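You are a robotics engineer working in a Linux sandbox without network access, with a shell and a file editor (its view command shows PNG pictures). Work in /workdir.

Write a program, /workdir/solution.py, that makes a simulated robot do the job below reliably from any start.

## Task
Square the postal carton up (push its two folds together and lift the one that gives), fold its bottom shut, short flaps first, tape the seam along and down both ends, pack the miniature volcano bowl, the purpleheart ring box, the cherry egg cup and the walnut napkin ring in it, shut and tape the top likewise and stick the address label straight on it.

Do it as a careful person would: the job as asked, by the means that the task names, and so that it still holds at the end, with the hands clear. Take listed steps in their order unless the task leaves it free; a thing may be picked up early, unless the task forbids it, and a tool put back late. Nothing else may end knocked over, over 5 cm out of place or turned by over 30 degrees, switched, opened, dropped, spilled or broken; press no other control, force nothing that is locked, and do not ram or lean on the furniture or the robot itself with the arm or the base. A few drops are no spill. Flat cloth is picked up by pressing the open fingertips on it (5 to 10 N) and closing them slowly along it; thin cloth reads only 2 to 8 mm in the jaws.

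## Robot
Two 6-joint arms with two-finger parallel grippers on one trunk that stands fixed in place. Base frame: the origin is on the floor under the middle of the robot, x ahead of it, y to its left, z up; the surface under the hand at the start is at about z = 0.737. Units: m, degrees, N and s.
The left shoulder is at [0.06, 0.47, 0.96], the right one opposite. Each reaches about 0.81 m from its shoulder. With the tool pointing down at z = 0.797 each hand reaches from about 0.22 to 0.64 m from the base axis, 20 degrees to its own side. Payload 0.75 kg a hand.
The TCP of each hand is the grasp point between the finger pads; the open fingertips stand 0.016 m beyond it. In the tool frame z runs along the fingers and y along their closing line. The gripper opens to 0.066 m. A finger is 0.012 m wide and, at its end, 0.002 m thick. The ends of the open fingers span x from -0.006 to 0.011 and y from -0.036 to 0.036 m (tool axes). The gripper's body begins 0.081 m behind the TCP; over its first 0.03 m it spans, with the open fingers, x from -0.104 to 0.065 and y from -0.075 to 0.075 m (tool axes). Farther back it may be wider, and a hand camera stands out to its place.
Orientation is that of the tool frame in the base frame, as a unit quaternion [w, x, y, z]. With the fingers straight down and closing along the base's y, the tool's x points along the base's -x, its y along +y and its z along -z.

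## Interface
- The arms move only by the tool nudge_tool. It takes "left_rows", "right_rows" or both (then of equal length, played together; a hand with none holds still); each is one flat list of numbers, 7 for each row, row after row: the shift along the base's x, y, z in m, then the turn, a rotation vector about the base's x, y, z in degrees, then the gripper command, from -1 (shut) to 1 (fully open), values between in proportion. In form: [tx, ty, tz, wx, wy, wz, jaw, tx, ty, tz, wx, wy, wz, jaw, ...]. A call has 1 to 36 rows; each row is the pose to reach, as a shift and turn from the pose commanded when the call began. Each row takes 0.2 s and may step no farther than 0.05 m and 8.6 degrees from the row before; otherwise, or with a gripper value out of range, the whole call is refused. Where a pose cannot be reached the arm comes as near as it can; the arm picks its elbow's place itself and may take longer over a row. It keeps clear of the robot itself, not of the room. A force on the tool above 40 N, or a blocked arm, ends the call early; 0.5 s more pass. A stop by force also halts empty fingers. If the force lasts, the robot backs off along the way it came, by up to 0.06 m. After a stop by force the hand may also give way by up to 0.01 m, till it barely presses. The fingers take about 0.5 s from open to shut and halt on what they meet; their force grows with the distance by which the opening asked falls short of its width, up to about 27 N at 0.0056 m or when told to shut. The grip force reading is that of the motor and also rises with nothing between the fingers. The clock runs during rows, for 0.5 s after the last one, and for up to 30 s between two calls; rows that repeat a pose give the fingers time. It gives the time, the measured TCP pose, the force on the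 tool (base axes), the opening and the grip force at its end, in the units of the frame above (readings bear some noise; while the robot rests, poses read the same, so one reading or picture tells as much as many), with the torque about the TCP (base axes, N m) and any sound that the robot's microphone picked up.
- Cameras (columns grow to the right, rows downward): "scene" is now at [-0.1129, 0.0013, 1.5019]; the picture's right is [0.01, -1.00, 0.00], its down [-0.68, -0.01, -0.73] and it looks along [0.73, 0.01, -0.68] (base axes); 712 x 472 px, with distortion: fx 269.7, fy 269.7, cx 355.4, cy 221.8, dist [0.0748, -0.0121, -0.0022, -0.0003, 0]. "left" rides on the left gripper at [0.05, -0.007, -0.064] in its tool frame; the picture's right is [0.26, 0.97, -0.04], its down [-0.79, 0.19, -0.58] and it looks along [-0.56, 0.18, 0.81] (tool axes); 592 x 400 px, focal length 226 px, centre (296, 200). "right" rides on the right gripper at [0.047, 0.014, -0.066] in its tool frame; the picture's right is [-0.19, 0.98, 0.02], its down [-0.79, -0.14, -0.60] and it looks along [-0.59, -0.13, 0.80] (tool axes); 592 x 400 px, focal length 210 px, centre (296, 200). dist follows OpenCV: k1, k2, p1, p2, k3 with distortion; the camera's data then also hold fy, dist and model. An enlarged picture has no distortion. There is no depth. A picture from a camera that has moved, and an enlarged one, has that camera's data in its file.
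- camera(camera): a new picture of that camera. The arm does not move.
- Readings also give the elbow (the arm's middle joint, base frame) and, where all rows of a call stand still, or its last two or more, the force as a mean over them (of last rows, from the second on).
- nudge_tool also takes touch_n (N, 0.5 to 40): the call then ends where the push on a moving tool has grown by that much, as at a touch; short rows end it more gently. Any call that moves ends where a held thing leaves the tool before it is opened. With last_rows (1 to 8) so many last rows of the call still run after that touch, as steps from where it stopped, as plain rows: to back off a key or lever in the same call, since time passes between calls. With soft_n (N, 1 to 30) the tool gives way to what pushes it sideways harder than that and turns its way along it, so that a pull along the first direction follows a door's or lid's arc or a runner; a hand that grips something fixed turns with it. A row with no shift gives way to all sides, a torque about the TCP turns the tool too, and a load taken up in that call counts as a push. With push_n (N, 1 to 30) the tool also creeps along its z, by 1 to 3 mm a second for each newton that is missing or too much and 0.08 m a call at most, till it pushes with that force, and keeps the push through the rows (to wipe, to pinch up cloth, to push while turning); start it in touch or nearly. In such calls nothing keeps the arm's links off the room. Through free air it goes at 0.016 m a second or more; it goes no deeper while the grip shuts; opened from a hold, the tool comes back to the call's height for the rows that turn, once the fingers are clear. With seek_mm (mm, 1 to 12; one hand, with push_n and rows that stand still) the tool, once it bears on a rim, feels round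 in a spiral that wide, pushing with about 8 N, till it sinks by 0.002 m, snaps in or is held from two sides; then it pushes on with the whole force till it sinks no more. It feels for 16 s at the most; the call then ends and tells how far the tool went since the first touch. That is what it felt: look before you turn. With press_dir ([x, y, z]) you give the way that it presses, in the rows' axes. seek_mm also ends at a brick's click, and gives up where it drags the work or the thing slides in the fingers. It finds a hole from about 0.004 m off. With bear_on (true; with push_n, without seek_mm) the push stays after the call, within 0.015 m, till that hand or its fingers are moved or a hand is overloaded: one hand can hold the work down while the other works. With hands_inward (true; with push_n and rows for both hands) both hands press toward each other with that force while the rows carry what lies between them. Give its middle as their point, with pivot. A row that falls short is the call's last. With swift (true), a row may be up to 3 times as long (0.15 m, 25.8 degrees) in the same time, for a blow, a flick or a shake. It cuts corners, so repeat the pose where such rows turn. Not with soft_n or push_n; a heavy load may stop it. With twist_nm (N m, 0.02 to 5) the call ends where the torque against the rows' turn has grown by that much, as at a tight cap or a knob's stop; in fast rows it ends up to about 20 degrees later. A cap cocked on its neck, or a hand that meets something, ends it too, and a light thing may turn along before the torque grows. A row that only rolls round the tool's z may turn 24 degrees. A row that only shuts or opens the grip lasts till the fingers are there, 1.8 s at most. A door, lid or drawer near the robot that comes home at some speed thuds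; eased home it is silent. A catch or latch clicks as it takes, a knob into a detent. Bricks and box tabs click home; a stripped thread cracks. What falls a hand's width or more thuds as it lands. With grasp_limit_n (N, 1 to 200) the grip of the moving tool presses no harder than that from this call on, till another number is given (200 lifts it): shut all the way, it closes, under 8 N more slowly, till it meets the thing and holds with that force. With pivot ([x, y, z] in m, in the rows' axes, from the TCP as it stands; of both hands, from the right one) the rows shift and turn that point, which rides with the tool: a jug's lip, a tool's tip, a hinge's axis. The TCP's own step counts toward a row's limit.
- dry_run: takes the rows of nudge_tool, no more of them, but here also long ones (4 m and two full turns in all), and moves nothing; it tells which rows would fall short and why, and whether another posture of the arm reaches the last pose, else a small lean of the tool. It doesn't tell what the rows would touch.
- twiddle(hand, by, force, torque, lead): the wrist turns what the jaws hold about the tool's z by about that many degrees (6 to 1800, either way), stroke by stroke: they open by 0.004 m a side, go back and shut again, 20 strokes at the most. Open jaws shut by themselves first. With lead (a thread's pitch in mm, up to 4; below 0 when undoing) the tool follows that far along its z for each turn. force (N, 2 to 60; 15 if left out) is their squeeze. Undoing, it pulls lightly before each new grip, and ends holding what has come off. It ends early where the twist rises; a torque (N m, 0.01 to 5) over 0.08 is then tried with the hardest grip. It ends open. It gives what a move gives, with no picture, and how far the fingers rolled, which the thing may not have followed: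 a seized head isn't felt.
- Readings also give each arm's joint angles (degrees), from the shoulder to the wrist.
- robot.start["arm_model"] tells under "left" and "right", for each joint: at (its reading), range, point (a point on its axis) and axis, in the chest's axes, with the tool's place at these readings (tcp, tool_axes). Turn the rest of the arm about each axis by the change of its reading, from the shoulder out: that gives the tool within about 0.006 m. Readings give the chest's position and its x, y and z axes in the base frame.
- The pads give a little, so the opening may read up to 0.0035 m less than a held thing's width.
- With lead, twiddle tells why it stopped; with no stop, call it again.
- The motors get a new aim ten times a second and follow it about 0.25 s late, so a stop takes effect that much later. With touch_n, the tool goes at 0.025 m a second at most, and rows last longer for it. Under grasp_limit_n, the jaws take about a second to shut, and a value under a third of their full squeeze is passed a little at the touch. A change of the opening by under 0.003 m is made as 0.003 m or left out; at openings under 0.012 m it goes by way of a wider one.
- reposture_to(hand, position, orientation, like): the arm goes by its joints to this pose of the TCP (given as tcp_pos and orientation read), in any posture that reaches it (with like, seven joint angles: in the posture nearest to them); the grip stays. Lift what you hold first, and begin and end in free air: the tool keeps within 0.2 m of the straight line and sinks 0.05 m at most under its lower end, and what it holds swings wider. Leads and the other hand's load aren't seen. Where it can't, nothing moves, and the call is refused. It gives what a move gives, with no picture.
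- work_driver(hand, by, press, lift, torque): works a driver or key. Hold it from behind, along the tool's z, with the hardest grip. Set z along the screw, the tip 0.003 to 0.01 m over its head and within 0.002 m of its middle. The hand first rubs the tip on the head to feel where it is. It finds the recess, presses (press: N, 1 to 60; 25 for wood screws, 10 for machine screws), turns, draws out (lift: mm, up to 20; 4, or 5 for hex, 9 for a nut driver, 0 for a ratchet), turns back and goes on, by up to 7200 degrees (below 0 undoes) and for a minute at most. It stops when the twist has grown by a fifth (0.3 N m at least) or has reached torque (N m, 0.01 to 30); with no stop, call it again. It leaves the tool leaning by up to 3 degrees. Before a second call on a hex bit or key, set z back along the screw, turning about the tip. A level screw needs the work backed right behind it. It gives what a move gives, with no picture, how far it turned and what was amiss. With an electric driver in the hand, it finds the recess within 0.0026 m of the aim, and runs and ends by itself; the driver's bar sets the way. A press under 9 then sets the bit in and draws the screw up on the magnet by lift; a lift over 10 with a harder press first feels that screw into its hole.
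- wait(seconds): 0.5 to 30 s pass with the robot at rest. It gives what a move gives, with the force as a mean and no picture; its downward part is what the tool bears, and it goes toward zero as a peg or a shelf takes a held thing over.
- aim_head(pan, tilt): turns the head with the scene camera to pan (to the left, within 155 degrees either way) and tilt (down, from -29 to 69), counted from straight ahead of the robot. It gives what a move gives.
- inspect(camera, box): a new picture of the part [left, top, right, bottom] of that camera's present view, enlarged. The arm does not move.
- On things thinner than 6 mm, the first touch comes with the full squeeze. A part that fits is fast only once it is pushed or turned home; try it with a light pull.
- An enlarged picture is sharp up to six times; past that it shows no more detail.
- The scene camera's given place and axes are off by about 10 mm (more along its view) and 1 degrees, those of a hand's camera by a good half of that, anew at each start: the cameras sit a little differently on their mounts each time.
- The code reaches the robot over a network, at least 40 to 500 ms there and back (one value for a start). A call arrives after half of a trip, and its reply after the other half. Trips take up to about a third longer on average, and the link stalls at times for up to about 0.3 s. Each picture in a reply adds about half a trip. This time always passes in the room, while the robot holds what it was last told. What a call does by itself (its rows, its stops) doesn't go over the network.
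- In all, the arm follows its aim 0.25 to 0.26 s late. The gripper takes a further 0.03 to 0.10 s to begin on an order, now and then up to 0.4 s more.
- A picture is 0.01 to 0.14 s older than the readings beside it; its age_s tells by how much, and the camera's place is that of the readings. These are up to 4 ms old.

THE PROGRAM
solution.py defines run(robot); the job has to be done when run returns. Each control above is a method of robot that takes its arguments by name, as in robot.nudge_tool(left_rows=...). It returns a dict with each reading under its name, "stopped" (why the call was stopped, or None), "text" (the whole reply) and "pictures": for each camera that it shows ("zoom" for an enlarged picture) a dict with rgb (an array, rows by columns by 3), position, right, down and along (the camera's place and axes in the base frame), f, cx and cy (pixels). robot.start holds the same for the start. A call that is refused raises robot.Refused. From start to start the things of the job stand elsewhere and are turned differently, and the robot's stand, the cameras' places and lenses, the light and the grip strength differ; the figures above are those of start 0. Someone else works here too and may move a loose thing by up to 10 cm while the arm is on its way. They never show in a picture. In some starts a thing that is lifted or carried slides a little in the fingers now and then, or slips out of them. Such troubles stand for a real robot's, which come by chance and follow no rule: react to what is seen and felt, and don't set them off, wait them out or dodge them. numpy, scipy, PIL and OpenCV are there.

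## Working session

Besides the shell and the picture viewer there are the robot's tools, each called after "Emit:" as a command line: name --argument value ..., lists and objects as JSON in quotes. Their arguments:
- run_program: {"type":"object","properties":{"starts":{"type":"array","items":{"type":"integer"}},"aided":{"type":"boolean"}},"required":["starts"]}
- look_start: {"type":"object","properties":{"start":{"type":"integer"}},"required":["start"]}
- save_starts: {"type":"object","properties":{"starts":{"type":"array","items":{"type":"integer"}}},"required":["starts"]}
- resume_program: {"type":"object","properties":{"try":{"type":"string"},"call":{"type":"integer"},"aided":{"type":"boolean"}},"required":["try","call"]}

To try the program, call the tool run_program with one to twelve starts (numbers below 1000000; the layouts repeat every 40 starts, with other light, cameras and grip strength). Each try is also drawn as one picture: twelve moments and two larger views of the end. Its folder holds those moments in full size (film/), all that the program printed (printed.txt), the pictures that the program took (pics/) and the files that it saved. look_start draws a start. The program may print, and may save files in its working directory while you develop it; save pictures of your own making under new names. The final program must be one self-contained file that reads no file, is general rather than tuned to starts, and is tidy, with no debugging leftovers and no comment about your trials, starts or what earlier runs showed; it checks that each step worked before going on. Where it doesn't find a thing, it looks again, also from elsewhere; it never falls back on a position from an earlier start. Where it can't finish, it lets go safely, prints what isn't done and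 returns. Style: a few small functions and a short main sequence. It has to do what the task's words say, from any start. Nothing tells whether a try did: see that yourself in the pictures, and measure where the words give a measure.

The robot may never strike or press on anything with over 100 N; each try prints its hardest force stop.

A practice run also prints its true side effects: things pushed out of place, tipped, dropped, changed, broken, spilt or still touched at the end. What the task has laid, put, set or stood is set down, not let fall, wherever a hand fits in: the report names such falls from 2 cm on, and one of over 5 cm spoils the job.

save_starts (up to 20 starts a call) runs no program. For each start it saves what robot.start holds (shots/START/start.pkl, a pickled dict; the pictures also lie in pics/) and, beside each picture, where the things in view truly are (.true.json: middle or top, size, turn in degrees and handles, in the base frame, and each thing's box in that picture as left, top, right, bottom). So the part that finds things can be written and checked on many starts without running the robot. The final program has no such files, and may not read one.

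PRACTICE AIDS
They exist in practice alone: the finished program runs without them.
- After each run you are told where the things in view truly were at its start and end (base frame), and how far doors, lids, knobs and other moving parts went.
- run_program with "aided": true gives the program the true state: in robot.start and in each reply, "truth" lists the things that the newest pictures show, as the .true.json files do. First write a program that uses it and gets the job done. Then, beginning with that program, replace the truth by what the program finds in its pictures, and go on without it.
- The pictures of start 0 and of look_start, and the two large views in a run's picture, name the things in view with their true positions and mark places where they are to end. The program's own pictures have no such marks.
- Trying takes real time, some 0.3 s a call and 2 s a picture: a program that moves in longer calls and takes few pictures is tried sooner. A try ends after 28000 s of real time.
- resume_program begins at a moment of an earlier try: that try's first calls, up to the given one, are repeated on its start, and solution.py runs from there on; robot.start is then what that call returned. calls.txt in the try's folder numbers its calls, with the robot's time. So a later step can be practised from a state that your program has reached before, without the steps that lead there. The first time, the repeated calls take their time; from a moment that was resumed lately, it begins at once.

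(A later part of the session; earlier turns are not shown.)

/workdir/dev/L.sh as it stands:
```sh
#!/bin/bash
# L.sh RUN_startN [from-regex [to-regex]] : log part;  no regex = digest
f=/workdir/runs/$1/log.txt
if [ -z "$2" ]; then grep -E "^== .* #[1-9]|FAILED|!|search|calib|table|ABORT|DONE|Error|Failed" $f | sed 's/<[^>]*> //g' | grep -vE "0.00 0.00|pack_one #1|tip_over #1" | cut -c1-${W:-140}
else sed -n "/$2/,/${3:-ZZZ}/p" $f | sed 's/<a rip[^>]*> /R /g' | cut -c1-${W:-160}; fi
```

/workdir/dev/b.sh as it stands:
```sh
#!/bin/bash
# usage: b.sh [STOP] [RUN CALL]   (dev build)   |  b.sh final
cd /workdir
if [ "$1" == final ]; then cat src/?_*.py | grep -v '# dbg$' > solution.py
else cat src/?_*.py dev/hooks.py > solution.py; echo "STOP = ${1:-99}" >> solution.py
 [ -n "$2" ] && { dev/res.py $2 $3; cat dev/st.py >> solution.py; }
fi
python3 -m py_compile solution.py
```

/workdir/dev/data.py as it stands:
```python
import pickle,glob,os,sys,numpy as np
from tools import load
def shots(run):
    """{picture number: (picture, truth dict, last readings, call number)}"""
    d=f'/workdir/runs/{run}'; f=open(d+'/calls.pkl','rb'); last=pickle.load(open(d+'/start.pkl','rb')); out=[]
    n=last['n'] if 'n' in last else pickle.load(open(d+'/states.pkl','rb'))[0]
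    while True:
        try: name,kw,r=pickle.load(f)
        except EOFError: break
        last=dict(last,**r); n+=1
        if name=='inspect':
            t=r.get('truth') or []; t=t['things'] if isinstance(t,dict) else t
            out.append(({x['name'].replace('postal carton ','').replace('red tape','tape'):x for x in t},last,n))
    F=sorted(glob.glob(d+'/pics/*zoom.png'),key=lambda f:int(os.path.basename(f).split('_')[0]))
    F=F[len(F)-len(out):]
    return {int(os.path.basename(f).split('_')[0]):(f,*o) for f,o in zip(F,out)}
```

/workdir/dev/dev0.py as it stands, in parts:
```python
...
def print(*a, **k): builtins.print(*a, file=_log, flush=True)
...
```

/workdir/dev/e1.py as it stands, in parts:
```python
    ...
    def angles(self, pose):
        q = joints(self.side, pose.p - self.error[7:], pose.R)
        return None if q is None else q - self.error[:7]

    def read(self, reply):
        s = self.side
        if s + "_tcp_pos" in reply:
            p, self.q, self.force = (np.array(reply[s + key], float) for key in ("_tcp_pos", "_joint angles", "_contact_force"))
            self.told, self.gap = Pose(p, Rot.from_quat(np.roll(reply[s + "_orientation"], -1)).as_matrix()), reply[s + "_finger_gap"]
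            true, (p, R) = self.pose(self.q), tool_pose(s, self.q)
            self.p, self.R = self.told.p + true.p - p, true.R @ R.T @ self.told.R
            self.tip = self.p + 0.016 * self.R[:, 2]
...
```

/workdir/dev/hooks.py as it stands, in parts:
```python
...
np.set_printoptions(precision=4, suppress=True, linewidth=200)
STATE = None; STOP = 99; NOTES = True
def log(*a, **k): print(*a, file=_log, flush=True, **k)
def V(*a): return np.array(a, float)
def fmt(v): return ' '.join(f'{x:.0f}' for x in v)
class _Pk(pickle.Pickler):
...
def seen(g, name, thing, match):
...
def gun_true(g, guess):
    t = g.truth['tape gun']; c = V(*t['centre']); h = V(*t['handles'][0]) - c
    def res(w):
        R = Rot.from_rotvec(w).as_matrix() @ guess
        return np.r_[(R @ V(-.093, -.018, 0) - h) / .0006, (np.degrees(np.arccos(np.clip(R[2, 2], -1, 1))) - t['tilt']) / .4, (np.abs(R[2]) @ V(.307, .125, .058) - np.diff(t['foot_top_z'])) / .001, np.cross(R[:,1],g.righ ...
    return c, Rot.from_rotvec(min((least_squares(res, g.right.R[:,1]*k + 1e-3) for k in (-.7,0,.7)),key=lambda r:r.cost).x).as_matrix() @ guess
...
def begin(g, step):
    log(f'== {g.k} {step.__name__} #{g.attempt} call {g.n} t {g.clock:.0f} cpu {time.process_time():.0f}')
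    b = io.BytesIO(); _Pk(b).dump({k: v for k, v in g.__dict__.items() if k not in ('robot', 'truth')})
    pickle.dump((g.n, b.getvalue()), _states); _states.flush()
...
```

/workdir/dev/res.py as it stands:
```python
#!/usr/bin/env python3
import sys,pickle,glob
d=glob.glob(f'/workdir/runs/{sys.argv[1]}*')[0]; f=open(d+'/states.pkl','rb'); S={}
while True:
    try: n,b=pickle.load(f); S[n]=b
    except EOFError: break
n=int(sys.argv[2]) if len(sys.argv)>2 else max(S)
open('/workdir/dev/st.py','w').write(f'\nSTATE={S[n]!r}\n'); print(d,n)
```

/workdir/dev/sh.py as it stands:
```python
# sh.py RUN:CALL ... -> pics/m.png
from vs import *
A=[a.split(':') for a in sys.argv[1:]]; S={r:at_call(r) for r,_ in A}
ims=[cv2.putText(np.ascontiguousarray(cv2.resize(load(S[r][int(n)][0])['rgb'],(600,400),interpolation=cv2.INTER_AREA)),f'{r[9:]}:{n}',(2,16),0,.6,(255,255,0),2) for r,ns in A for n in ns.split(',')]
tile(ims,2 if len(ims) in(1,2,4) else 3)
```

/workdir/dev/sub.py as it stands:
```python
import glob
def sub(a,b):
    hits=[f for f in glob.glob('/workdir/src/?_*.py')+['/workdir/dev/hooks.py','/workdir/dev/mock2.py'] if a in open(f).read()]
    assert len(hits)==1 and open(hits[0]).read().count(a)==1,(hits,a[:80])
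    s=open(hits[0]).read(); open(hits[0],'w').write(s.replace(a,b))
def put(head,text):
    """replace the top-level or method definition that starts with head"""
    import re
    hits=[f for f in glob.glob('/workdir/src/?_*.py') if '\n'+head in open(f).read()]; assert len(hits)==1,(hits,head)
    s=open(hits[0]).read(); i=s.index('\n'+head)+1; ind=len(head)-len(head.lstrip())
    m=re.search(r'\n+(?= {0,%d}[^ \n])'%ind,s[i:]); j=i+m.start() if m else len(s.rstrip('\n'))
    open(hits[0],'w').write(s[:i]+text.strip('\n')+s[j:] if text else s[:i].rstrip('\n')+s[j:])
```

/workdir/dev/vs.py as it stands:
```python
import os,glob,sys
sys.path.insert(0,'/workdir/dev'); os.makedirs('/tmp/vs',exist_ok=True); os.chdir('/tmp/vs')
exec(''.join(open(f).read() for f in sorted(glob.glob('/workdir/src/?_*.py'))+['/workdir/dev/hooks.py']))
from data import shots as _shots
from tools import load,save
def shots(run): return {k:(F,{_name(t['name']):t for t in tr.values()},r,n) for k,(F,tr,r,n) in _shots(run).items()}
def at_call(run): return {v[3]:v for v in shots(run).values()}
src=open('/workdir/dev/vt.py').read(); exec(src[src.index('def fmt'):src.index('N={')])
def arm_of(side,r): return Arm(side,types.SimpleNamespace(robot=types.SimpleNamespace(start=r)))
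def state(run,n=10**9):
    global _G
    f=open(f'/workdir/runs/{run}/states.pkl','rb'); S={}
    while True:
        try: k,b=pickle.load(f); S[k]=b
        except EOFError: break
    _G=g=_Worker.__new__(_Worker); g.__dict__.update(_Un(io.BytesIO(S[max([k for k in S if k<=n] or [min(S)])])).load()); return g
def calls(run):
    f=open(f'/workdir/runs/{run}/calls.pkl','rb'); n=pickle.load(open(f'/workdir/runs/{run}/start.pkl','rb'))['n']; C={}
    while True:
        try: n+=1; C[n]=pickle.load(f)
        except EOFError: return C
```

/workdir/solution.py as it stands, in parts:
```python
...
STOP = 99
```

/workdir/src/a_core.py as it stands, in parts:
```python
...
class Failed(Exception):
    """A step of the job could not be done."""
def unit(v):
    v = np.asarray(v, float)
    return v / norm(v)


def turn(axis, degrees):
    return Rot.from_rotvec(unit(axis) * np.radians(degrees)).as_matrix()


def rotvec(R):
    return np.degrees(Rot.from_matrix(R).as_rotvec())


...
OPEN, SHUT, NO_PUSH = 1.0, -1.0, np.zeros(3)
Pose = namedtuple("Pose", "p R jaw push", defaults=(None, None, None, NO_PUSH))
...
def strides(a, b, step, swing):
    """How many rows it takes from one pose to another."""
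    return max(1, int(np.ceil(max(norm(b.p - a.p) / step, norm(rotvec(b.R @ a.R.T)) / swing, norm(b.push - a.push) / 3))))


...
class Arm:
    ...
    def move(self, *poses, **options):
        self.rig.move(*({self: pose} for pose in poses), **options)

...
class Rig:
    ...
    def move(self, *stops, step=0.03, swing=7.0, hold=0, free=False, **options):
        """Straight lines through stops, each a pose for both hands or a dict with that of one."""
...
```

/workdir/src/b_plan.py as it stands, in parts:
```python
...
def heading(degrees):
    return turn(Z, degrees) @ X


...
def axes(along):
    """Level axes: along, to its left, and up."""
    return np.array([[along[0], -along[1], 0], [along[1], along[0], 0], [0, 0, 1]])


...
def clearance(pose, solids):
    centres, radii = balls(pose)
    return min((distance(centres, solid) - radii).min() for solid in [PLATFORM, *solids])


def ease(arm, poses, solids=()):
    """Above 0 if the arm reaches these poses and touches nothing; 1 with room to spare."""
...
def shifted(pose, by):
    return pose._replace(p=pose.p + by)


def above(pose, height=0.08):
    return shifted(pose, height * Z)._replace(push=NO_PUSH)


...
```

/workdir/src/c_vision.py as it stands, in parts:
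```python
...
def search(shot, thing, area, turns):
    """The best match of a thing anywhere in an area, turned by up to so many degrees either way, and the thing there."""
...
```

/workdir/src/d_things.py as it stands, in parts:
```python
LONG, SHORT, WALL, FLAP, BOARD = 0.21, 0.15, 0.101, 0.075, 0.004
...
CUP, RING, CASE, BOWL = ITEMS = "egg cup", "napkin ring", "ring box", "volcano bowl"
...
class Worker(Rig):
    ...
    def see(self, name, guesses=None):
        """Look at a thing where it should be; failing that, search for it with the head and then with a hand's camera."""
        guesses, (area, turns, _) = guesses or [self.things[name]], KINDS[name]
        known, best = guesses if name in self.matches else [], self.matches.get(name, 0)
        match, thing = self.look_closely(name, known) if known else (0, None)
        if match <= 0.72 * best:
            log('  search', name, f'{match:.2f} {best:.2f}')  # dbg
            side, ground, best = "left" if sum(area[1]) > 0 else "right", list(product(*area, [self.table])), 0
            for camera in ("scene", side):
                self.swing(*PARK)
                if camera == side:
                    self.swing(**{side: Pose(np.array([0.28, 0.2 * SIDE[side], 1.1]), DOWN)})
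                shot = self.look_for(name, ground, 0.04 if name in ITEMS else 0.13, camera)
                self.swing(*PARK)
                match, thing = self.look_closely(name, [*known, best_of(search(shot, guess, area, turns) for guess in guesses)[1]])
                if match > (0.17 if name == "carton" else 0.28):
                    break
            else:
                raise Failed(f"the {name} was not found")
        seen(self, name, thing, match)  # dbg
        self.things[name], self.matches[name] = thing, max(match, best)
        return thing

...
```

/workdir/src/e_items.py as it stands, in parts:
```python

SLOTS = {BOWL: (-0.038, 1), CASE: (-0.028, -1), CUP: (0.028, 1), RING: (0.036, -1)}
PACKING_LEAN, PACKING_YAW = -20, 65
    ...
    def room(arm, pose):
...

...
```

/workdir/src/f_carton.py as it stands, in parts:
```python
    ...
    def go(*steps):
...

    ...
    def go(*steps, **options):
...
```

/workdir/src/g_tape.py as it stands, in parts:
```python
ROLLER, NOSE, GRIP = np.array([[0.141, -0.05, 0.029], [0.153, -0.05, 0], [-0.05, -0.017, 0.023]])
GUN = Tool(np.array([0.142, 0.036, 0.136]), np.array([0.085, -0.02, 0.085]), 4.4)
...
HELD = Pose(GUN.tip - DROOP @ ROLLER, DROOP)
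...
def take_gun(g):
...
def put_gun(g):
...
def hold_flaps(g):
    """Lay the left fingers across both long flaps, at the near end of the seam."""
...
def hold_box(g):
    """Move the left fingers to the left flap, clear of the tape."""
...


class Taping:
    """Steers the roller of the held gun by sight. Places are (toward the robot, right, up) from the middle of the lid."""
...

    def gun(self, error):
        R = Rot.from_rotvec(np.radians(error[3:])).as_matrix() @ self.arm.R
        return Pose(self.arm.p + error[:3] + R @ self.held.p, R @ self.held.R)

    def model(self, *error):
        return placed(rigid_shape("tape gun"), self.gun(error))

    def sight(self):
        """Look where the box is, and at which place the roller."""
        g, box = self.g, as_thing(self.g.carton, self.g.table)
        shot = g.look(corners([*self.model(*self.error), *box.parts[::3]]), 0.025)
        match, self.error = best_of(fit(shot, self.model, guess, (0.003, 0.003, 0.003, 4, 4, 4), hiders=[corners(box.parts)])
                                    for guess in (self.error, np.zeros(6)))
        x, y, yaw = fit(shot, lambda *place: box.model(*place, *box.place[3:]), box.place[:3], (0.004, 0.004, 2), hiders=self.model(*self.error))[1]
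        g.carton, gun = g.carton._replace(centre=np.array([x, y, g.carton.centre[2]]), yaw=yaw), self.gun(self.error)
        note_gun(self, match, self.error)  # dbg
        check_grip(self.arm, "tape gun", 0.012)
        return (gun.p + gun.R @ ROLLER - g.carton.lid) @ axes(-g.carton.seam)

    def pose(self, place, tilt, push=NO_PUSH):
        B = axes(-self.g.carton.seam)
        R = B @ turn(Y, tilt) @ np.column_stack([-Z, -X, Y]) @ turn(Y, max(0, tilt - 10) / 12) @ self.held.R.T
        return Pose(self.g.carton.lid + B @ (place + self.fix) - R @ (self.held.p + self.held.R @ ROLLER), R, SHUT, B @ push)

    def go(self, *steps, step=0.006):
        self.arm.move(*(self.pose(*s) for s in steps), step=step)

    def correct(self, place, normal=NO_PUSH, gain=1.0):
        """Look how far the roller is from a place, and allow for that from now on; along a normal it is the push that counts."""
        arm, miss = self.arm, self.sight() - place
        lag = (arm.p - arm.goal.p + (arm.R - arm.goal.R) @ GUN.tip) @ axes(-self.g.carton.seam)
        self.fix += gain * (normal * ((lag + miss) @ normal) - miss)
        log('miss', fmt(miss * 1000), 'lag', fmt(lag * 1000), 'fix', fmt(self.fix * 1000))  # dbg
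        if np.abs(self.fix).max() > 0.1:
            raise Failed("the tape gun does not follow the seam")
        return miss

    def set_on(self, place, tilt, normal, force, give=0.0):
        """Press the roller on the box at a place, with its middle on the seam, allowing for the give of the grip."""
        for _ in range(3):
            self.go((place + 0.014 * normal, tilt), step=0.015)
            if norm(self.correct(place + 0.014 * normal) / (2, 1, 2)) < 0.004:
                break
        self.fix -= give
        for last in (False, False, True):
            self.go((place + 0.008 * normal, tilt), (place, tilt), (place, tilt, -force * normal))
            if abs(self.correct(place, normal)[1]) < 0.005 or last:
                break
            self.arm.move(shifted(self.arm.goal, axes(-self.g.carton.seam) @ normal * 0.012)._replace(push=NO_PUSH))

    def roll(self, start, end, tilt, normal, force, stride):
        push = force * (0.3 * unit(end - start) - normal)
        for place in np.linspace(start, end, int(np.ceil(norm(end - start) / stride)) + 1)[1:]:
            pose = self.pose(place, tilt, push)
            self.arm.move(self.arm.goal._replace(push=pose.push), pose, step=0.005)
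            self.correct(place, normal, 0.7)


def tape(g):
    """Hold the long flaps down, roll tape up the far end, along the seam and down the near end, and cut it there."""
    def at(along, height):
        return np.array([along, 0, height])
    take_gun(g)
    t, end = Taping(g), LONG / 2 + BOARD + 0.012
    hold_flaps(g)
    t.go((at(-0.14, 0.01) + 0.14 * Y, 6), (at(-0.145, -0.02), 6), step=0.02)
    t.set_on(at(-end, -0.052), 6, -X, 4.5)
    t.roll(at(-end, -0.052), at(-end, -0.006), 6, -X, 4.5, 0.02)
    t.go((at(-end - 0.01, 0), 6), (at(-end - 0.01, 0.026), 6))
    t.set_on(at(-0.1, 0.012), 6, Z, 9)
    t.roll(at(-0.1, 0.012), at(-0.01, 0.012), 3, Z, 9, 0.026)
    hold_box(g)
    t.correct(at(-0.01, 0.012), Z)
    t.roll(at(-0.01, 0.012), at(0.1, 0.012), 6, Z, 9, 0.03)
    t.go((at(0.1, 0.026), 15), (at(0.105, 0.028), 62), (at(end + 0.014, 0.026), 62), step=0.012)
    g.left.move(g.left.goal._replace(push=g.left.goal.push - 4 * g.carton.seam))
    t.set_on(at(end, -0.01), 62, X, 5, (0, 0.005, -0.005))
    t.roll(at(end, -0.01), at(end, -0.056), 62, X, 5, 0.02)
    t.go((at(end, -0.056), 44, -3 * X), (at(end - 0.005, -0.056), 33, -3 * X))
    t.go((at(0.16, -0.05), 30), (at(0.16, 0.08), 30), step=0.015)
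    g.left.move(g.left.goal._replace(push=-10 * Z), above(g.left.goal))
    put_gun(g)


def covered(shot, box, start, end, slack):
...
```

```bash
cd /workdir/dev && cat > tp.py <<'EOF'
# tp.py RUN a b : true roller place, steer/camber vs true box, gun in hand (handle-axis, droop, in-plane), box move, forces
from vs import *
r,a,b=sys.argv[1],int(sys.argv[2]),int(sys.argv[3]); S=at_call(r); g=state(r,a); c0=None
for l in open(f'/workdir/runs/{r}/log.txt'):
    m=re.search(r'^(.*?) +(\d+) ([\d.]+) e (.*?) (box .*? )?(TRUE .*? )?miss (.*) lag (.*) fix (.*)',l)
    if m and a<=int(m[2])<=b:
        F,g.truth,x,n=S[int(m[2])]; g.right.read(x); g.left.read(x); c,G=gun_true(g,g.right.R@HELD.R); t=g.truth.get('postal carton')
        if t: yaw=(t['yaw']+90)%180-90; B=axes(-heading(yaw)); cc=V(*t['centre']); c0=cc if c0 is None else c0
        ax=G[:,2]@B
        print(n,f"{'S'*('snap' in m[1])+'r'*('rip' in m[1]):2}",(m[6] or '')[5:],'| st',fmt(np.degrees(ax[[0,2]])),'| in hand',fmt(rotvec(HELD.R.T@g.right.R.T@G)),'| box',fmt((cc-c0)[:2]*1000),round(yaw),'| lag',m[8],'| F',fmt(g.right.force@B),f'g{g.right.gap*1000:.0f}')
EOF
python3 tp.py 083_start2 314 345 | cut -c1-120;  python3 tp.py 083_start2 408 425 | cut -c1-120; python3 tp.py 083_start28 256 280 | cut -c1-120;  python3 tp.py 083_start14 570 600 | cut -c1-120; python3 sh.py 083_start2:320,328,330,338
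```

```text
314 r  18 -4 13  | st 6 1 | in hand 3 -4 0 | box 0 0 -19 | lag 15 -0 0 | F -4 -4 6 g22
316 r  48 -3 13  | st 6 1 | in hand 3 -4 0 | box 0 0 -19 | lag 15 0 -0 | F -4 -5 6 g22
318 r  74 -0 13  | st 5 2 | in hand 3 -5 -0 | box 0 0 -19 | lag 14 1 -0 | F -3 -4 6 g22
320 r  114 5 8  | st 7 3 | in hand 5 -6 -1 | box 0 0 -19 | lag 21 3 -3 | F -1 -3 -1 g22
324 Sr 121 6 -19  | st 2 -4 | in hand 4 -8 -5 | box 1 0 -19 | lag 5 3 6 | F 1 -1 -1 g22
326    125 0 -10  | st 2 -4 | in hand 4 -8 -5 | box 1 0 -19 | lag -1 1 7 | F -3 4 -4 g22
328    134 2 -11  | st 2 -4 | in hand 4 -8 -5 | box 1 0 -19 | lag 1 -1 7 | F -4 4 -3 g22
330 r  125 30 -20  | st 17 -7 | in hand 17 -18 -9 | box 1 0 -19 | lag -8 6 12 | F 8 -5 -6 g24
333    124 9 -17  | st 18 -6 | in hand 17 -20 -11 | box 1 0 -19 | lag -8 5 12 | F 6 -3 -5 g25
336    126 11 -19  | st 21 -4 | in hand 17 -23 -13 | box 1 -1 -19 | lag -9 5 11 | F 7 -5 -5 g26
338 S  125 10 -33  | st 23 -3 | in hand 17 -25 -15 | box 1 -1 -19 | lag -9 6 10 | F 5 1 -1 g27
340    126 10 -33  | st 24 -2 | in hand 17 -28 -14 | box 1 -1 -19 | lag -2 0 20 | F 8 -0 4 g26
342    128 17 -63  | st 27 -0 | in hand 17 -31 -14 | box 1 -1 -19 | lag -5 5 11 | F 7 -0 -0 g26
408 r  114 3 7  | st 7 2 | in hand 4 -5 -0 | box 0 0 -19 | lag 21 3 -6 | F -1 -2 -3 g22
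412 r  121 6 -23  | st 0 -4 | in hand 3 -7 -3 | box 0 0 -19 | lag 1 4 3 | F 1 -0 -1 g22
414    131 8 -10  | st 0 -4 | in hand 4 -8 -4 | box 0 0 -19 | lag -5 3 5 | F -0 0 -7 g22
416 r  121 7 -7  | st 4 -5 | in hand 8 -9 -6 | box 0 0 -19 | lag -13 6 11 | F 6 -5 -6 g23
418 r  125 25 -37  | st 15 -7 | in hand 15 -17 -8 | box 0 0 -19 | lag -8 8 5 | F 5 0 -2 g24
420    126 23 -51  | st 18 -6 | in hand 17 -20 -10 | box 0 0 -19 | lag -10 11 2 | F 3 5 -3 g25
422    125 12 -64  | st 19 -5 | in hand 17 -22 -12 | box 0 0 -19 | lag -10 7 3 | F 2 5 -2 g26
257 r  102 -2 12  | st 7 0 | in hand 5 -4 0 | box 0 0 -16 | lag 11 -2 -0 | F -2 -5 5 g22
261    121 5 -7  | st -2 -4 | in hand 3 -5 -0 | box 1 0 -16 | lag -0 1 7 | F 1 0 -1 g22
263    126 12 -14  | st -1 -4 | in hand 3 -5 -1 | box 1 0 -16 | lag -3 2 4 | F -1 -1 -2 g22
265    124 10 -13  | st -1 -4 | in hand 3 -5 -0 | box 1 0 -16 | lag -3 5 4 | F -2 5 -4 g22
267 r  121 10 -15  | st 2 -3 | in hand 5 -8 -5 | box 1 0 -16 | lag -8 4 11 | F 8 -4 -5 g22
270    121 2 -18  | st 3 -5 | in hand 7 -8 -7 | box 0 -1 -16 | lag -4 2 10 | F 9 -5 -6 g23
272 r  122 4 -31  | st 3 -5 | in hand 7 -9 -7 | box 0 -1 -16 | lag -1 2 9 | F 8 -0 -1 g23
274 r  120 4 -44  | st 3 -5 | in hand 8 -9 -7 | box 0 -1 -16 | lag -0 1 8 | F 7 1 -1 g23
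276    121 1 -60  | st 4 -5 | in hand 8 -9 -7 | box 0 -1 -15 | lag -0 1 7 | F 6 -0 -2 g23
570 r  21 -7 12  | st 3 -1 | in hand 1 -4 5 | box 0 0 -18 | lag 10 -4 -1 | F -3 -3 5 g22
572 r  47 -4 12  | st 2 -0 | in hand -1 -5 5 | box 0 0 -18 | lag 10 -2 -0 | F -4 -4 4 g22
574 r  71 -5 12  | st 4 -1 | in hand 1 -5 5 | box 0 0 -18 | lag 7 -2 -0 | F -4 -4 5 g22
576 r  100 -4 12  | st 3 -0 | in hand 0 -5 5 | box 0 0 -18 | lag 8 -2 0 | F -4 -5 4 g22
580    132 2 -2  | st -3 -1 | in hand -1 -6 1 | box 0 0 -18 | lag -7 1 7 | F 1 -1 -1 g22
582    133 1 -10  | st -3 -1 | in hand -1 -6 1 | box 0 0 -18 | lag -7 2 7 | F -1 3 -2 g22
584 r  121 7 -15  | st 1 -1 | in hand 3 -9 -4 | box 0 0 -18 | lag -14 3 11 | F 8 -4 -7 g22
587    122 -3 -17  | st 2 -4 | in hand 6 -10 -5 | box 0 0 -18 | lag -2 -1 10 | F 10 -4 -6 g22
589 r  125 27 -34  | st 15 -7 | in hand 15 -19 -5 | box 0 0 -18 | lag -7 2 8 | F 8 -1 -1 g22
591 r  125 12 -44  | st 15 -7 | in hand 15 -19 -5 | box 0 0 -18 | lag -3 5 8 | F 6 6 -0 g22
593 Sr 126 0 -60  | st 16 -7 | in hand 15 -19 -5 | box 6 -2 -17 | lag -4 4 7 | F 3 5 -1 g22
```

View /workdir/pics/m.png

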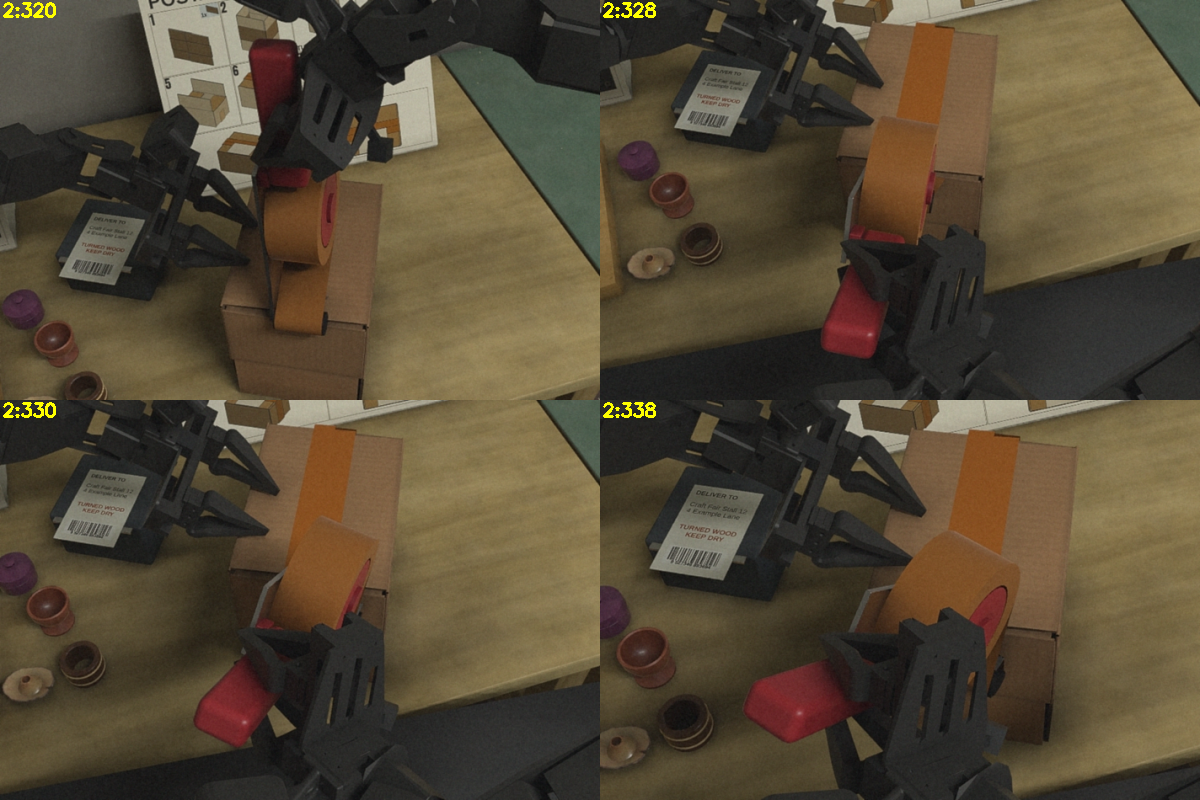

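```bash
cd /workdir/dev && python3 - <<'EOF'
from sub import *
put("    def gun(self, error):",'''
    def gun(self, error):
        """The gun's pose, if the hand is off by a shift and the gun has turned in it about its own axes."""
        R = self.arm.R @ Rot.from_rotvec(self.held.R @ np.radians(error[3:])).as_matrix()
        return Pose(self.arm.p + error[:3] + R @ self.held.p, R @ self.held.R)
''')
sub("(0.003, 0.003, 0.003, 4, 4, 4), hiders","(0.002, 0.002, 0.002, 5, 5, 2.5), hiders")
put("    def correct(self, place, normal",'''
    def correct(self, place, normal=NO_PUSH, gain=1.0):
        """Look how far the roller is from a place, and allow for that from now on.

        Along a normal it is the push that counts, and behind the box only the way to the side can be seen."""
        arm, miss = self.arm, (self.sight() - place) * (Y if max(place[::2]) < 0 else 1)
        lag = (arm.p - arm.goal.p + (arm.R - arm.goal.R) @ GUN.tip) @ axes(-self.g.carton.seam)
        self.fix += gain * (normal * ((lag + miss) @ normal) - miss)
        log('miss', fmt(miss * 1000), 'lag', fmt(lag * 1000), 'fix', fmt(self.fix * 1000))  # dbg
        if np.abs(self.fix).max() > 0.07:
            raise Failed("the tape gun does not follow the seam")
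        return miss
''')
put("    def set_on(self",'''
    def aim(self, place, tilt):
        """Take the roller to a place in free air."""
        for _ in range(3):
            self.go((place, tilt), step=0.015)
            if norm(self.correct(place) / (2, 1, 2)) < 0.004:
                break
''')
put("    def roll(self",'''
    def roll(self, start, end, tilt, normal, force, stride):
        """Press the roller on and roll it in strides. Where it leaves the seam it is set on anew, since dragging would twist the gun."""
        places, k, on = np.linspace(start, end, int(np.ceil(norm(end - start) / stride)) + 1), 0, False
        for _ in range(len(places) + 8):
            if on:
                self.go((places[k], tilt, force * (0.15 * unit(end - start) - normal)))
            else:
                self.go((places[k] + 0.01 * normal, tilt), (places[k], tilt), (places[k], tilt, -force * normal))
            on = abs(self.correct(places[k], normal, 0.7)[1]) < 0.0055
            k = k + 1 if on else max(k - 1, 0)
            if not on or k == len(places):
                self.arm.move(shifted(self.arm.goal, axes(-self.g.carton.seam) @ normal * 0.012)._replace(push=NO_PUSH), step=0.006)
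            if k == len(places):
                return
        raise Failed("the tape gun does not follow the seam")
''')
put("def tape(g):",'''
def tape(g):
    """Hold the long flaps down, roll tape up the far end, along the seam and down the near end, and cut it there."""
    def at(along, height):
        return np.array([along, 0, height])
    take_gun(g)
    t, end = Taping(g), LONG / 2 + BOARD + 0.012
    hold_flaps(g)
    t.go((at(-0.14, 0.03) + 0.14 * Y, 6), step=0.02)
    t.aim(at(-0.14, 0.025), 6)
    t.aim(at(-0.14, -0.048), 6)
    t.roll(at(-end, -0.048), at(-end, -0.006), 6, -X, 3, 0.021)
    t.go((at(-end - 0.015, 0.028), 6))
    t.aim(at(-0.1, 0.026), 6)
    t.roll(at(-0.1, 0.012), at(-0.01, 0.012), 6, Z, 5.5, 0.03)
    hold_box(g)
    t.roll(at(-0.02, 0.012), at(0.098, 0.012), 6, Z, 5.5, 0.03)
    t.go((at(0.1, 0.026), 15), (at(0.105, 0.03), 62), (at(end + 0.025, 0.026), 62), step=0.012)
    g.left.move(g.left.goal._replace(push=g.left.goal.push - 2 * g.carton.seam))
    t.aim(at(end + 0.02, -0.01), 62)
    t.roll(at(end, -0.01), at(end, -0.054), 62, X, 2.5, 0.022)
    t.go((at(end, -0.054), 62, -2 * X), (at(end, -0.054), 44, -2 * X), (at(end - 0.005, -0.054), 33, -2 * X))
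    t.go((at(0.16, -0.05), 30), (at(0.16, 0.08), 30), step=0.015)
    g.left.move(g.left.goal._replace(push=-10 * Z), above(g.left.goal))
    put_gun(g)
''')
sub("""        known, best = guesses if name in self.matches else [], self.matches.get(name, 0)
""","""        known, best = guesses if name in self.matches else [], self.matches.get(name, 0)
        turns = 30 if known and name == "carton" else turns
""")
sub("SLOTS = {BOWL: (-0.038, 1), CASE: (-0.028, -1), CUP: (0.028, 1), RING: (0.036, -1)}","SLOTS = {BOWL: (-0.04, 1), CASE: (-0.031, -1), CUP: (0.02, 1), RING: (0.031, -1)}")
EOF
./b.sh 5 083_start2 264; cd ..; python3 dev/mock2.py 2 | tail -5
```

```text
  shift egg cup left 420 200 732 -> 300 100 732 0 46 48 48 50 50 ease 81 100 -1.00
  in egg cup 12 33
  shift ring box left 460 260 732 -> 300 120 732 0 46 48 48 50 50 ease 100 100 -1.00
  in ring box 9 4
  label yaw 5 0.75Traceback (most recent call last):
  File "/workdir/dev/res.py", line 8, in <module>
    open('/workdir/dev/st.py','w').write(f'\nSTATE={S[n]!r}\n'); print(d,n)
                                                    ~^^^
KeyError: 264
```

```bash
cd /workdir/dev && cat res.py; ls -d ../runs/083*
```

```text
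#!/usr/bin/env python3
import sys,pickle,glob
d=glob.glob(f'/workdir/runs/{sys.argv[1]}*')[0]; f=open(d+'/states.pkl','rb'); S={}
while True:
    try: n,b=pickle.load(f); S[n]=b
    except EOFError: break
n=int(sys.argv[2]) if len(sys.argv)>2 else max(S)
open('/workdir/dev/st.py','w').write(f'\nSTATE={S[n]!r}\n'); print(d,n)
../runs/083_start0
../runs/083_start1
../runs/083_start14
../runs/083_start15
../runs/083_start2
../runs/083_start23
../runs/083_start28
../runs/083_start5
```

```bash
cd /workdir/dev && sed -i "s/d=glob.glob(f'\/workdir\/runs\/{sys.argv\[1\]}\*')\[0\]/d=sorted(glob.glob(f'\/workdir\/runs\/{sys.argv[1]}*'))[0]/" res.py && ./b.sh 6 083_start2 264
```

```text
/workdir/runs/083_start2 264
```

Emit:
resume_program --try "083_start2" --call 264 --aided true

```text
start 2: the program ran to its end; ended at 1475 s after 545 calls; force stops 0; side effects: none; picture: runs/084_start2/film.png
truly, at the start (base frame, m): postal carton middle [0.393, -0.05, 0.733], turned -85.0 degrees; miniature volcano bowl middle [0.38, 0.093, 0.743], turned 91.0 degrees; postal carton inside top [0.348, -0.053, 0.81], turned -85.0 degrees; purpleheart ring box middle [0.287, 0.197, 0.753], turned 43.0 degrees; cherry egg cup middle [0.319, 0.107, 0.752], turned 112.0 degrees; walnut napkin ring middle [0.352, 0.182, 0.747], turned -61.0 degrees; address label middle [0.532, 0.149, 0.807], turned -113.0 degrees; postal carton back bottom flap middle [0.316, -0.206, 0.742], turned to 0.0 degrees (shut 90.0, open 0.0); postal carton front bottom flap middle [0.304, -0.057, 0.733], turned to 0.0 degrees (shut 90.0, open 0.0); postal carton left bottom flap middle [0.305, -0.026, 0.74], turned to 0.0 degrees (shut 90.0, open 0.0); postal carton back wall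 middle [0.405, -0.199, 0.742], turned to 178.0 degrees (shut 90.0, open 0.0); postal carton left wall middle [0.39, -0.019, 0.74], turned to 2.0 degrees (shut 90.0, open 0.0); postal carton back top flap middle [0.493, -0.192, 0.742], turned to 0.0 degrees (shut 90.0, open 0.0); postal carton front top flap middle [0.481, -0.042, 0.733], turned to 0.0 degrees (shut 90.0, open 0.0); postal carton left top flap middle [0.475, -0.013, 0.74], turned to 0.0 degrees (shut 90.0, open 0.0); jaw screw middle [0.333, 0.316, 0.766], turned -169.0 degrees
truly, at the end (base frame, m): postal carton middle [0.423, -0.035, 0.858], turned 162.0 degrees; miniature volcano bowl middle [0.34, 0.247, 0.743], turned 87.0 degrees; postal carton inside top [0.399, -0.108, 0.903], turned 162.0 degrees; purpleheart ring box middle [0.496, 0.269, 0.753], turned 123.0 degrees; cherry egg cup middle [0.425, 0.221, 0.753], turned 110.0 degrees; walnut napkin ring middle [0.351, 0.186, 0.747], turned -62.0 degrees; address label middle [0.532, 0.149, 0.807], turned -113.0 degrees; jaw screw middle [0.333, 0.316, 0.766], turned -169.0 degrees; jaw screw middle [0.378, 0.324, 0.766], turned -169.0 degrees; dovetail jaw middle [0.233, 0.522, 0.745], turned -37.0 degrees; red hex key middle [0.521, 0.351, 0.789], turned -79.0 degrees; jaw screw middle [0.423, 0.333, 0.766], turned -169.0 degrees; dovetail jaw middle [0.3, 0.586, 0.745], turned 103.0 degrees; jaw screw middle [0.468, 0.341, 0.766], turned -169.0 degrees; screw rack middle [0.423, 0.333, 0.75], turned -79.0 degrees; postal carton back bottom flap middle [0.381, -0.142, 0.909], turned to 90.3 degrees (shut 90.0, open 0.0)
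truly, parts that move: postal carton back bottom flap turns from 90 (shut) to 0 (open) degrees: 0 at the start, -13.6 to 90.6 on the way, 90.3 at the end; postal carton front bottom flap turns from 90 (shut) to 0 (open) degrees: 0 at the start, -1.2 to 90.6 on the way, 90.4 at the end; postal carton left bottom flap turns from 90 (shut) to 0 (open) degrees: 0 at the start, 0 to 153.7 on the way, 92.5 at the end; postal carton back wall turns from 90 (shut) to 0 (open) degrees: 178 at the start, 52.1 to 178 on the way, 92.6 at the end; postal carton left wall turns from 90 (shut) to 0 (open) degrees: 2 at the start, 2 to 127.9 on the way, 87.4 at the end; postal carton back top flap turns from 90 (shut) to 0 (open) degrees: 0 at the start, -1.3 to 2.9 on the way, 1.9 at the end; postal carton front top flap turns from 90 (shut) to 0 (open) degrees: 0 at the start, -1.2 to 9.4 on the way, 0.9 at the end; postal carton left top flap turns from 90 (shut) to 0 (open) degrees: 0 at the start, -0.3 to 0 on the way, -0.3 at the end
```

```bash
cd /workdir; dev/L.sh 084_start2; W=110 dev/L.sh 084_start2 "== 4 tape #0" "== 4 tape #1"
```

```text
== 4 tape #1 call 352 t 687 cpu 13
== 4 tape #2 call 436 t 835 cpu 26
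== 4 tape #3 call 522 t 984 cpu 38
== 4 tape #4 call 611 t 1139 cpu 50
== 4 tape #5 call 721 t 1320 cpu 66
ABORT Traceback (most recent call last):
    raise Failed(reason)
<run_path>.Failed: it did not work
== 4 tape #0 call 264 t 536 cpu 0
  265 tape gun 0.63 484 -388 51
  267 tape gun 0.62 484 -388 51 | e -4 -4 yaw 50
  273 0.59 held 150 29 131 rot -2 -3 2 e 3 8 4
  277 carton 0.32 393 -104 -18 93 82 90 89 87 | e -3 -3 yaw 161 tilt 90 a 87 bb90 bf80 bl95 br95
  280 0.66 e -0 9 -2 box 1 4 -3 TRUE -135 -10 31 miss 3 -2 7 lag -1 -2 8 fix -3 2 -7
  282 0.65 e -1 11 -3 box 1 5 -3 TRUE -136 -6 21 miss 1 4 -4 lag 2 1 4 fix -4 -2 -2
  284 0.66 e 0 9 -2 box 1 4 -3 TRUE -144 -10 28 miss -4 -2 4 lag -3 -1 8 fix -0 0 -6
  286 0.60 e -0 9 -2 box 2 5 -3 TRUE -137 -8 -56 miss 0 0 -0 lag 0 -1 1 fix -0 0 -6
  288 0.55 e -1 9 -2 box 2 4 -3 TRUE -122 -11 -57 miss -0 -3 -0 lag 8 -4 2 fix 6 3 -6
  290 0.59 e -0 10 -2 box 2 5 -3 TRUE -121 -12 -34 miss -0 -4 -0 lag 5 -6 4 fix 9 5 -6
  292 0.58 e -3 8 -2 box 1 4 -3 TRUE -120 -6 -12 miss -0 -0 -0 lag 4 -4 4 fix 12 6 -6
  296 0.59 e -1 6 -1 box 1 4 -3 TRUE -84 -1 20 miss 14 3 -4 lag 0 -1 5 fix -2 2 -2
  298 0.59 e 1 5 -2 box 1 4 -3 TRUE -98 -5 28 miss 1 -2 2 lag 1 -3 8 fix -3 4 -4
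<rip>   300 0.60 e -1 5 -1 box 1 5 1 TRUE -95 -0 13 miss 3 1 -1 lag -1 -2 5 fix -5 3 -1
<rip>   302 0.60 e -0 6 -1 box 2 4 1 TRUE -72 3 13 miss 4 7 -1 lag 4 1 1 fix -8 -1 0
<rip>   305 0.59 e -1 6 -1 box 2 5 1 TRUE -98 2 13 miss -1 4 -1 lag 1 2 0 fix -7 -4 1
<rip>   307 0.60 e 0 7 -1 box 1 4 1 TRUE -72 -1 13 miss 5 2 -1 lag 5 1 0 fix -11 -6 1
<rip>   309 0.59 e -1 8 -1 box 1 4 1 TRUE -54 -3 13 miss -1 1 -1 lag 4 2 -0 fix -10 -6 0
<rip>   311 0.55 e -1 8 -1 box 1 4 1 TRUE -30 -3 13 miss 1 1 -1 lag 4 2 -0 fix -10 -7 0
<rip>   313 0.47 e 0 8 -1 box 1 5 1 TRUE -8 -5 13 miss 0 -1 -1 lag 4 -0 0 fix -11 -6 0
<rip>   318 0.56 e -1 5 -1 box 1 5 1 TRUE -20 3 14 miss -3 4 -1 lag 1 3 0 fix -9 -8 1
<rip>   320 0.54 e -0 7 -0 box 1 4 1 TRUE 12 -1 13 miss 2 1 -0 lag 2 3 -0 fix -10 -9 0
<rip>   322 0.51 e -0 6 -1 box 1 5 1 TRUE 43 -2 13 miss 3 -1 -0 lag 4 2 -0 fix -12 -8 0
<rip>   324 0.51 e 3 8 -0 box 1 5 1 TRUE 71 -2 13 miss 4 0 0 lag 6 2 0 fix -14 -8 0
<rip>   326 0.49 e 1 8 0 box 1 5 1 TRUE 96 -2 13 miss -3 0 0 lag 2 3 -0 fix -12 -9 0
  331 0.57 e 1 2 2 box 1 5 1 TRUE 134 3 -12 miss -7 -2 -0 lag -0 4 5 fix -6 -7 0
  333 0.55 e 1 2 2 box 1 5 1 TRUE 120 10 -16 miss -0 5 -5 lag -7 4 8 fix -10 -10 4
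  335 0.55 e 1 1 4 box 1 5 1 TRUE 121 8 -39 miss 0 3 -5 lag -7 5 10 fix -15 -12 7
  337 0.56 e 0 1 3 box 1 5 1 TRUE 121 6 -60 miss -1 0 -4 lag -3 3 8 fix -17 -12 10
<snap>   348 gun back: 481 -388 761 yaw 50 tilt 0 z -1 57 tip 458 -446 155 | l 2 1 3 F 1 -2 -1 g 53 | r 0 0 -2
  350 carton 0.33 392 -110 -19 92 90 90 90 90 | e ? yaw 161 tilt 90 a -1 bb90
  351 carton 0.33 392 -110 -19 92 90 90 90 90 | e ? yaw 161 tilt 90 a -1 bb90
  covered 53 54 57 56 54 56 56 56 57 59 57 64
  covered 1 1 0 2 0 0 -1 -0 1 3 1 -0
== 4 tape #1 call 352 t 687 cpu 13
```

```bash
cd /workdir/dev && python3 - <<'EOF'
from sub import *
put("    def pose(self, place, tilt",'''
    def pose(self, place, tilt, push=NO_PUSH):
        """The hand's pose for a place of the roller. The gun leans toward the robot by the tilt, or as far as there is room."""
        B = axes(-self.g.carton.seam)
        R = B @ turn(Y, tilt) @ np.column_stack([-Z, -X, Y]) @ turn(Y, max(0, tilt - 10) / 15) @ self.held.R.T
        pose = Pose(self.g.carton.lid + B @ (place + self.fix) - R @ (self.held.p + self.held.R @ ROLLER), R, SHUT, B @ push)
        return pose if tilt < 60 or ease(self.arm, [pose]) > 0.9 else self.pose(place, tilt - 1, push)
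''')
sub("6, -X, 3, 0.021","6, -X, 4.5, 0.021")
sub("at(-0.01, 0.012), 6, Z, 5.5","at(-0.01, 0.012), 6, Z, 6.5")
sub("at(0.098, 0.012), 6, Z, 5.5","at(0.098, 0.012), 6, Z, 6.5")
sub("(at(0.105, 0.03), 62), (at(end + 0.025, 0.026), 62)","(at(0.11, 0.03), 60), (at(end + 0.025, 0.026), 84)")
sub("t.aim(at(end + 0.02, -0.01), 62)","t.aim(at(end + 0.02, -0.012), 84)")
sub("t.roll(at(end, -0.01), at(end, -0.054), 62, X, 2.5, 0.022)","t.roll(at(end, -0.012), at(end, -0.054), 84, X, 5, 0.022)")
sub("g.left.goal.push - 2 * g","g.left.goal.push - 4 * g")
sub("(at(end, -0.054), 62, -2 * X)","(at(end, -0.054), 59, -2 * X)")
sub("STATE = None; STOP = 99;","STATE = None; STOP = 99; MAXTRY = 9;")
sub("    b = io.BytesIO(); _Pk(b)","    if g.attempt >= MAXTRY and step is tape: raise RuntimeError('maxtry')\n    b = io.BytesIO(); _Pk(b)")
EOF
cat > x3.py <<'EOF'
from vs import *
for run,n in (('083_start1',232),('083_start1',512),('083_start14',514)):
    g=state(run,n); t=Taping.__new__(Taping); t.g,t.arm,t.held,t.fix=g,g.right,HELD,np.zeros(3)
    for h in (.026,-.012,-.033,-.054):
        P=t.pose(V(.121,0,h),84); G=P.R@HELD.R; print(n,h,round(np.degrees(np.arccos(-G[2,0]))),fmt(g.right.angles(P)),round(clearance(P,[])*1000))
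EOF
python3 x3.py
```

```text
232 0.026 84 108 18 0 120 -92 86 60 85
232 -0.012 84 108 24 0 121 -93 86 66 47
232 -0.033 84 108 28 0 121 -93 87 70 26
232 -0.054 82 108 29 0 121 -93 86 73 14
512 0.026 83 110 32 0 114 -91 87 68 16
512 -0.012 75 108 30 0 115 -89 81 73 14
512 -0.033 70 107 29 0 117 -88 77 75 16
512 -0.054 65 105 27 0 118 -88 73 78 17
514 0.026 82 112 33 0 114 -98 87 65 16
514 -0.012 74 110 31 0 115 -96 81 70 15
514 -0.033 69 109 29 0 116 -96 77 72 16
514 -0.054 64 107 28 0 117 -95 73 75 17
```

```bash
cd /workdir/dev && sed -i 's/-0\.054)/-0.052)/g' ../src/g_tape.py && ./b.sh 6 083_start2 264; echo "MAXTRY = 1" >> ../solution.py
```

```text
/workdir/runs/083_start2 264
```

Emit:
resume_program --try "083_start2" --call 264 --aided true

```text
start 2: the program ran to its end; ended at 774 s after 122 calls; force stops 0; side effects: none; picture: runs/085_start2/film.png
truly, at the start (base frame, m): postal carton middle [0.393, -0.05, 0.733], turned -85.0 degrees; miniature volcano bowl middle [0.38, 0.093, 0.743], turned 91.0 degrees; postal carton inside top [0.348, -0.053, 0.81], turned -85.0 degrees; purpleheart ring box middle [0.287, 0.197, 0.753], turned 43.0 degrees; cherry egg cup middle [0.319, 0.107, 0.752], turned 112.0 degrees; walnut napkin ring middle [0.352, 0.182, 0.747], turned -61.0 degrees; address label middle [0.532, 0.149, 0.807], turned -113.0 degrees; postal carton back bottom flap middle [0.316, -0.206, 0.742], turned to 0.0 degrees (shut 90.0, open 0.0); postal carton front bottom flap middle [0.304, -0.057, 0.733], turned to 0.0 degrees (shut 90.0, open 0.0); postal carton left bottom flap middle [0.305, -0.026, 0.74], turned to 0.0 degrees (shut 90.0, open 0.0); postal carton back wall middle [0.405, -0.199, 0.742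], turned to 178.0 degrees (shut 90.0, open 0.0); postal carton left wall middle [0.39, -0.019, 0.74], turned to 2.0 degrees (shut 90.0, open 0.0); postal carton back top flap middle [0.493, -0.192, 0.742], turned to 0.0 degrees (shut 90.0, open 0.0); postal carton front top flap middle [0.481, -0.042, 0.733], turned to 0.0 degrees (shut 90.0, open 0.0); postal carton left top flap middle [0.475, -0.013, 0.74], turned to 0.0 degrees (shut 90.0, open 0.0); jaw screw middle [0.333, 0.316, 0.766], turned -169.0 degrees
truly, at the end (base frame, m): postal carton middle [0.423, -0.047, 0.784], turned -9.0 degrees; miniature volcano bowl middle [0.34, 0.247, 0.743], turned 87.0 degrees; purpleheart ring box middle [0.496, 0.269, 0.753], turned 123.0 degrees; cherry egg cup middle [0.425, 0.221, 0.753], turned 110.0 degrees; walnut napkin ring middle [0.351, 0.186, 0.747], turned -62.0 degrees; address label middle [0.532, 0.149, 0.807], turned -113.0 degrees; jaw screw middle [0.333, 0.316, 0.766], turned -169.0 degrees; jaw screw middle [0.378, 0.324, 0.766], turned -169.0 degrees; dovetail jaw middle [0.233, 0.522, 0.745], turned -37.0 degrees; dovetail jaw middle [0.3, 0.586, 0.745], turned 103.0 degrees; red hex key middle [0.521, 0.351, 0.789], turned -79.0 degrees; jaw screw middle [0.468, 0.341, 0.766], turned -169.0 degrees; screw rack middle [0.423, 0.333, 0.75], turned -79.0 degrees; postal carton back top flap middle [0.405, -0.199, 0.873], turned to 0.7 degrees (shut 90.0, open 0.0); dovetail jaw middle [0.229, 0.679, 0.745], turned 109.0 degrees; dovetail jaw middle [0.48, 0.602, 0.745], turned 136.0 degrees
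truly, parts that move: postal carton back bottom flap turns from 90 (shut) to 0 (open) degrees: 0 at the start, 0 to 90.5 on the way, 90.3 at the end; postal carton front bottom flap turns from 90 (shut) to 0 (open) degrees: 0 at the start, 0 to 90.4 on the way, 90.4 at the end; postal carton left bottom flap turns from 90 (shut) to 0 (open) degrees: 0 at the start, 0 to 102 on the way, 91.9 at the end; postal carton back wall turns from 90 (shut) to 0 (open) degrees: 178 at the start, 92.6 to 178 on the way, 92.6 at the end; postal carton left wall turns from 90 (shut) to 0 (open) degrees: 2 at the start, 2 to 87.4 on the way, 87.4 at the end; postal carton back top flap turns from 90 (shut) to 0 (open) degrees: 0 at the start, -1 to 4.3 on the way, 0.7 at the end; postal carton front top flap turns from 90 (shut) to 0 (open) degrees: 0 at the start, 0 to 1.8 on the way, 1.3 at the end; postal carton left top flap turns from 90 (shut) to 0 (open) degrees: 0 at the start, -0.3 to 0 on the way, -0.3 at the end
```

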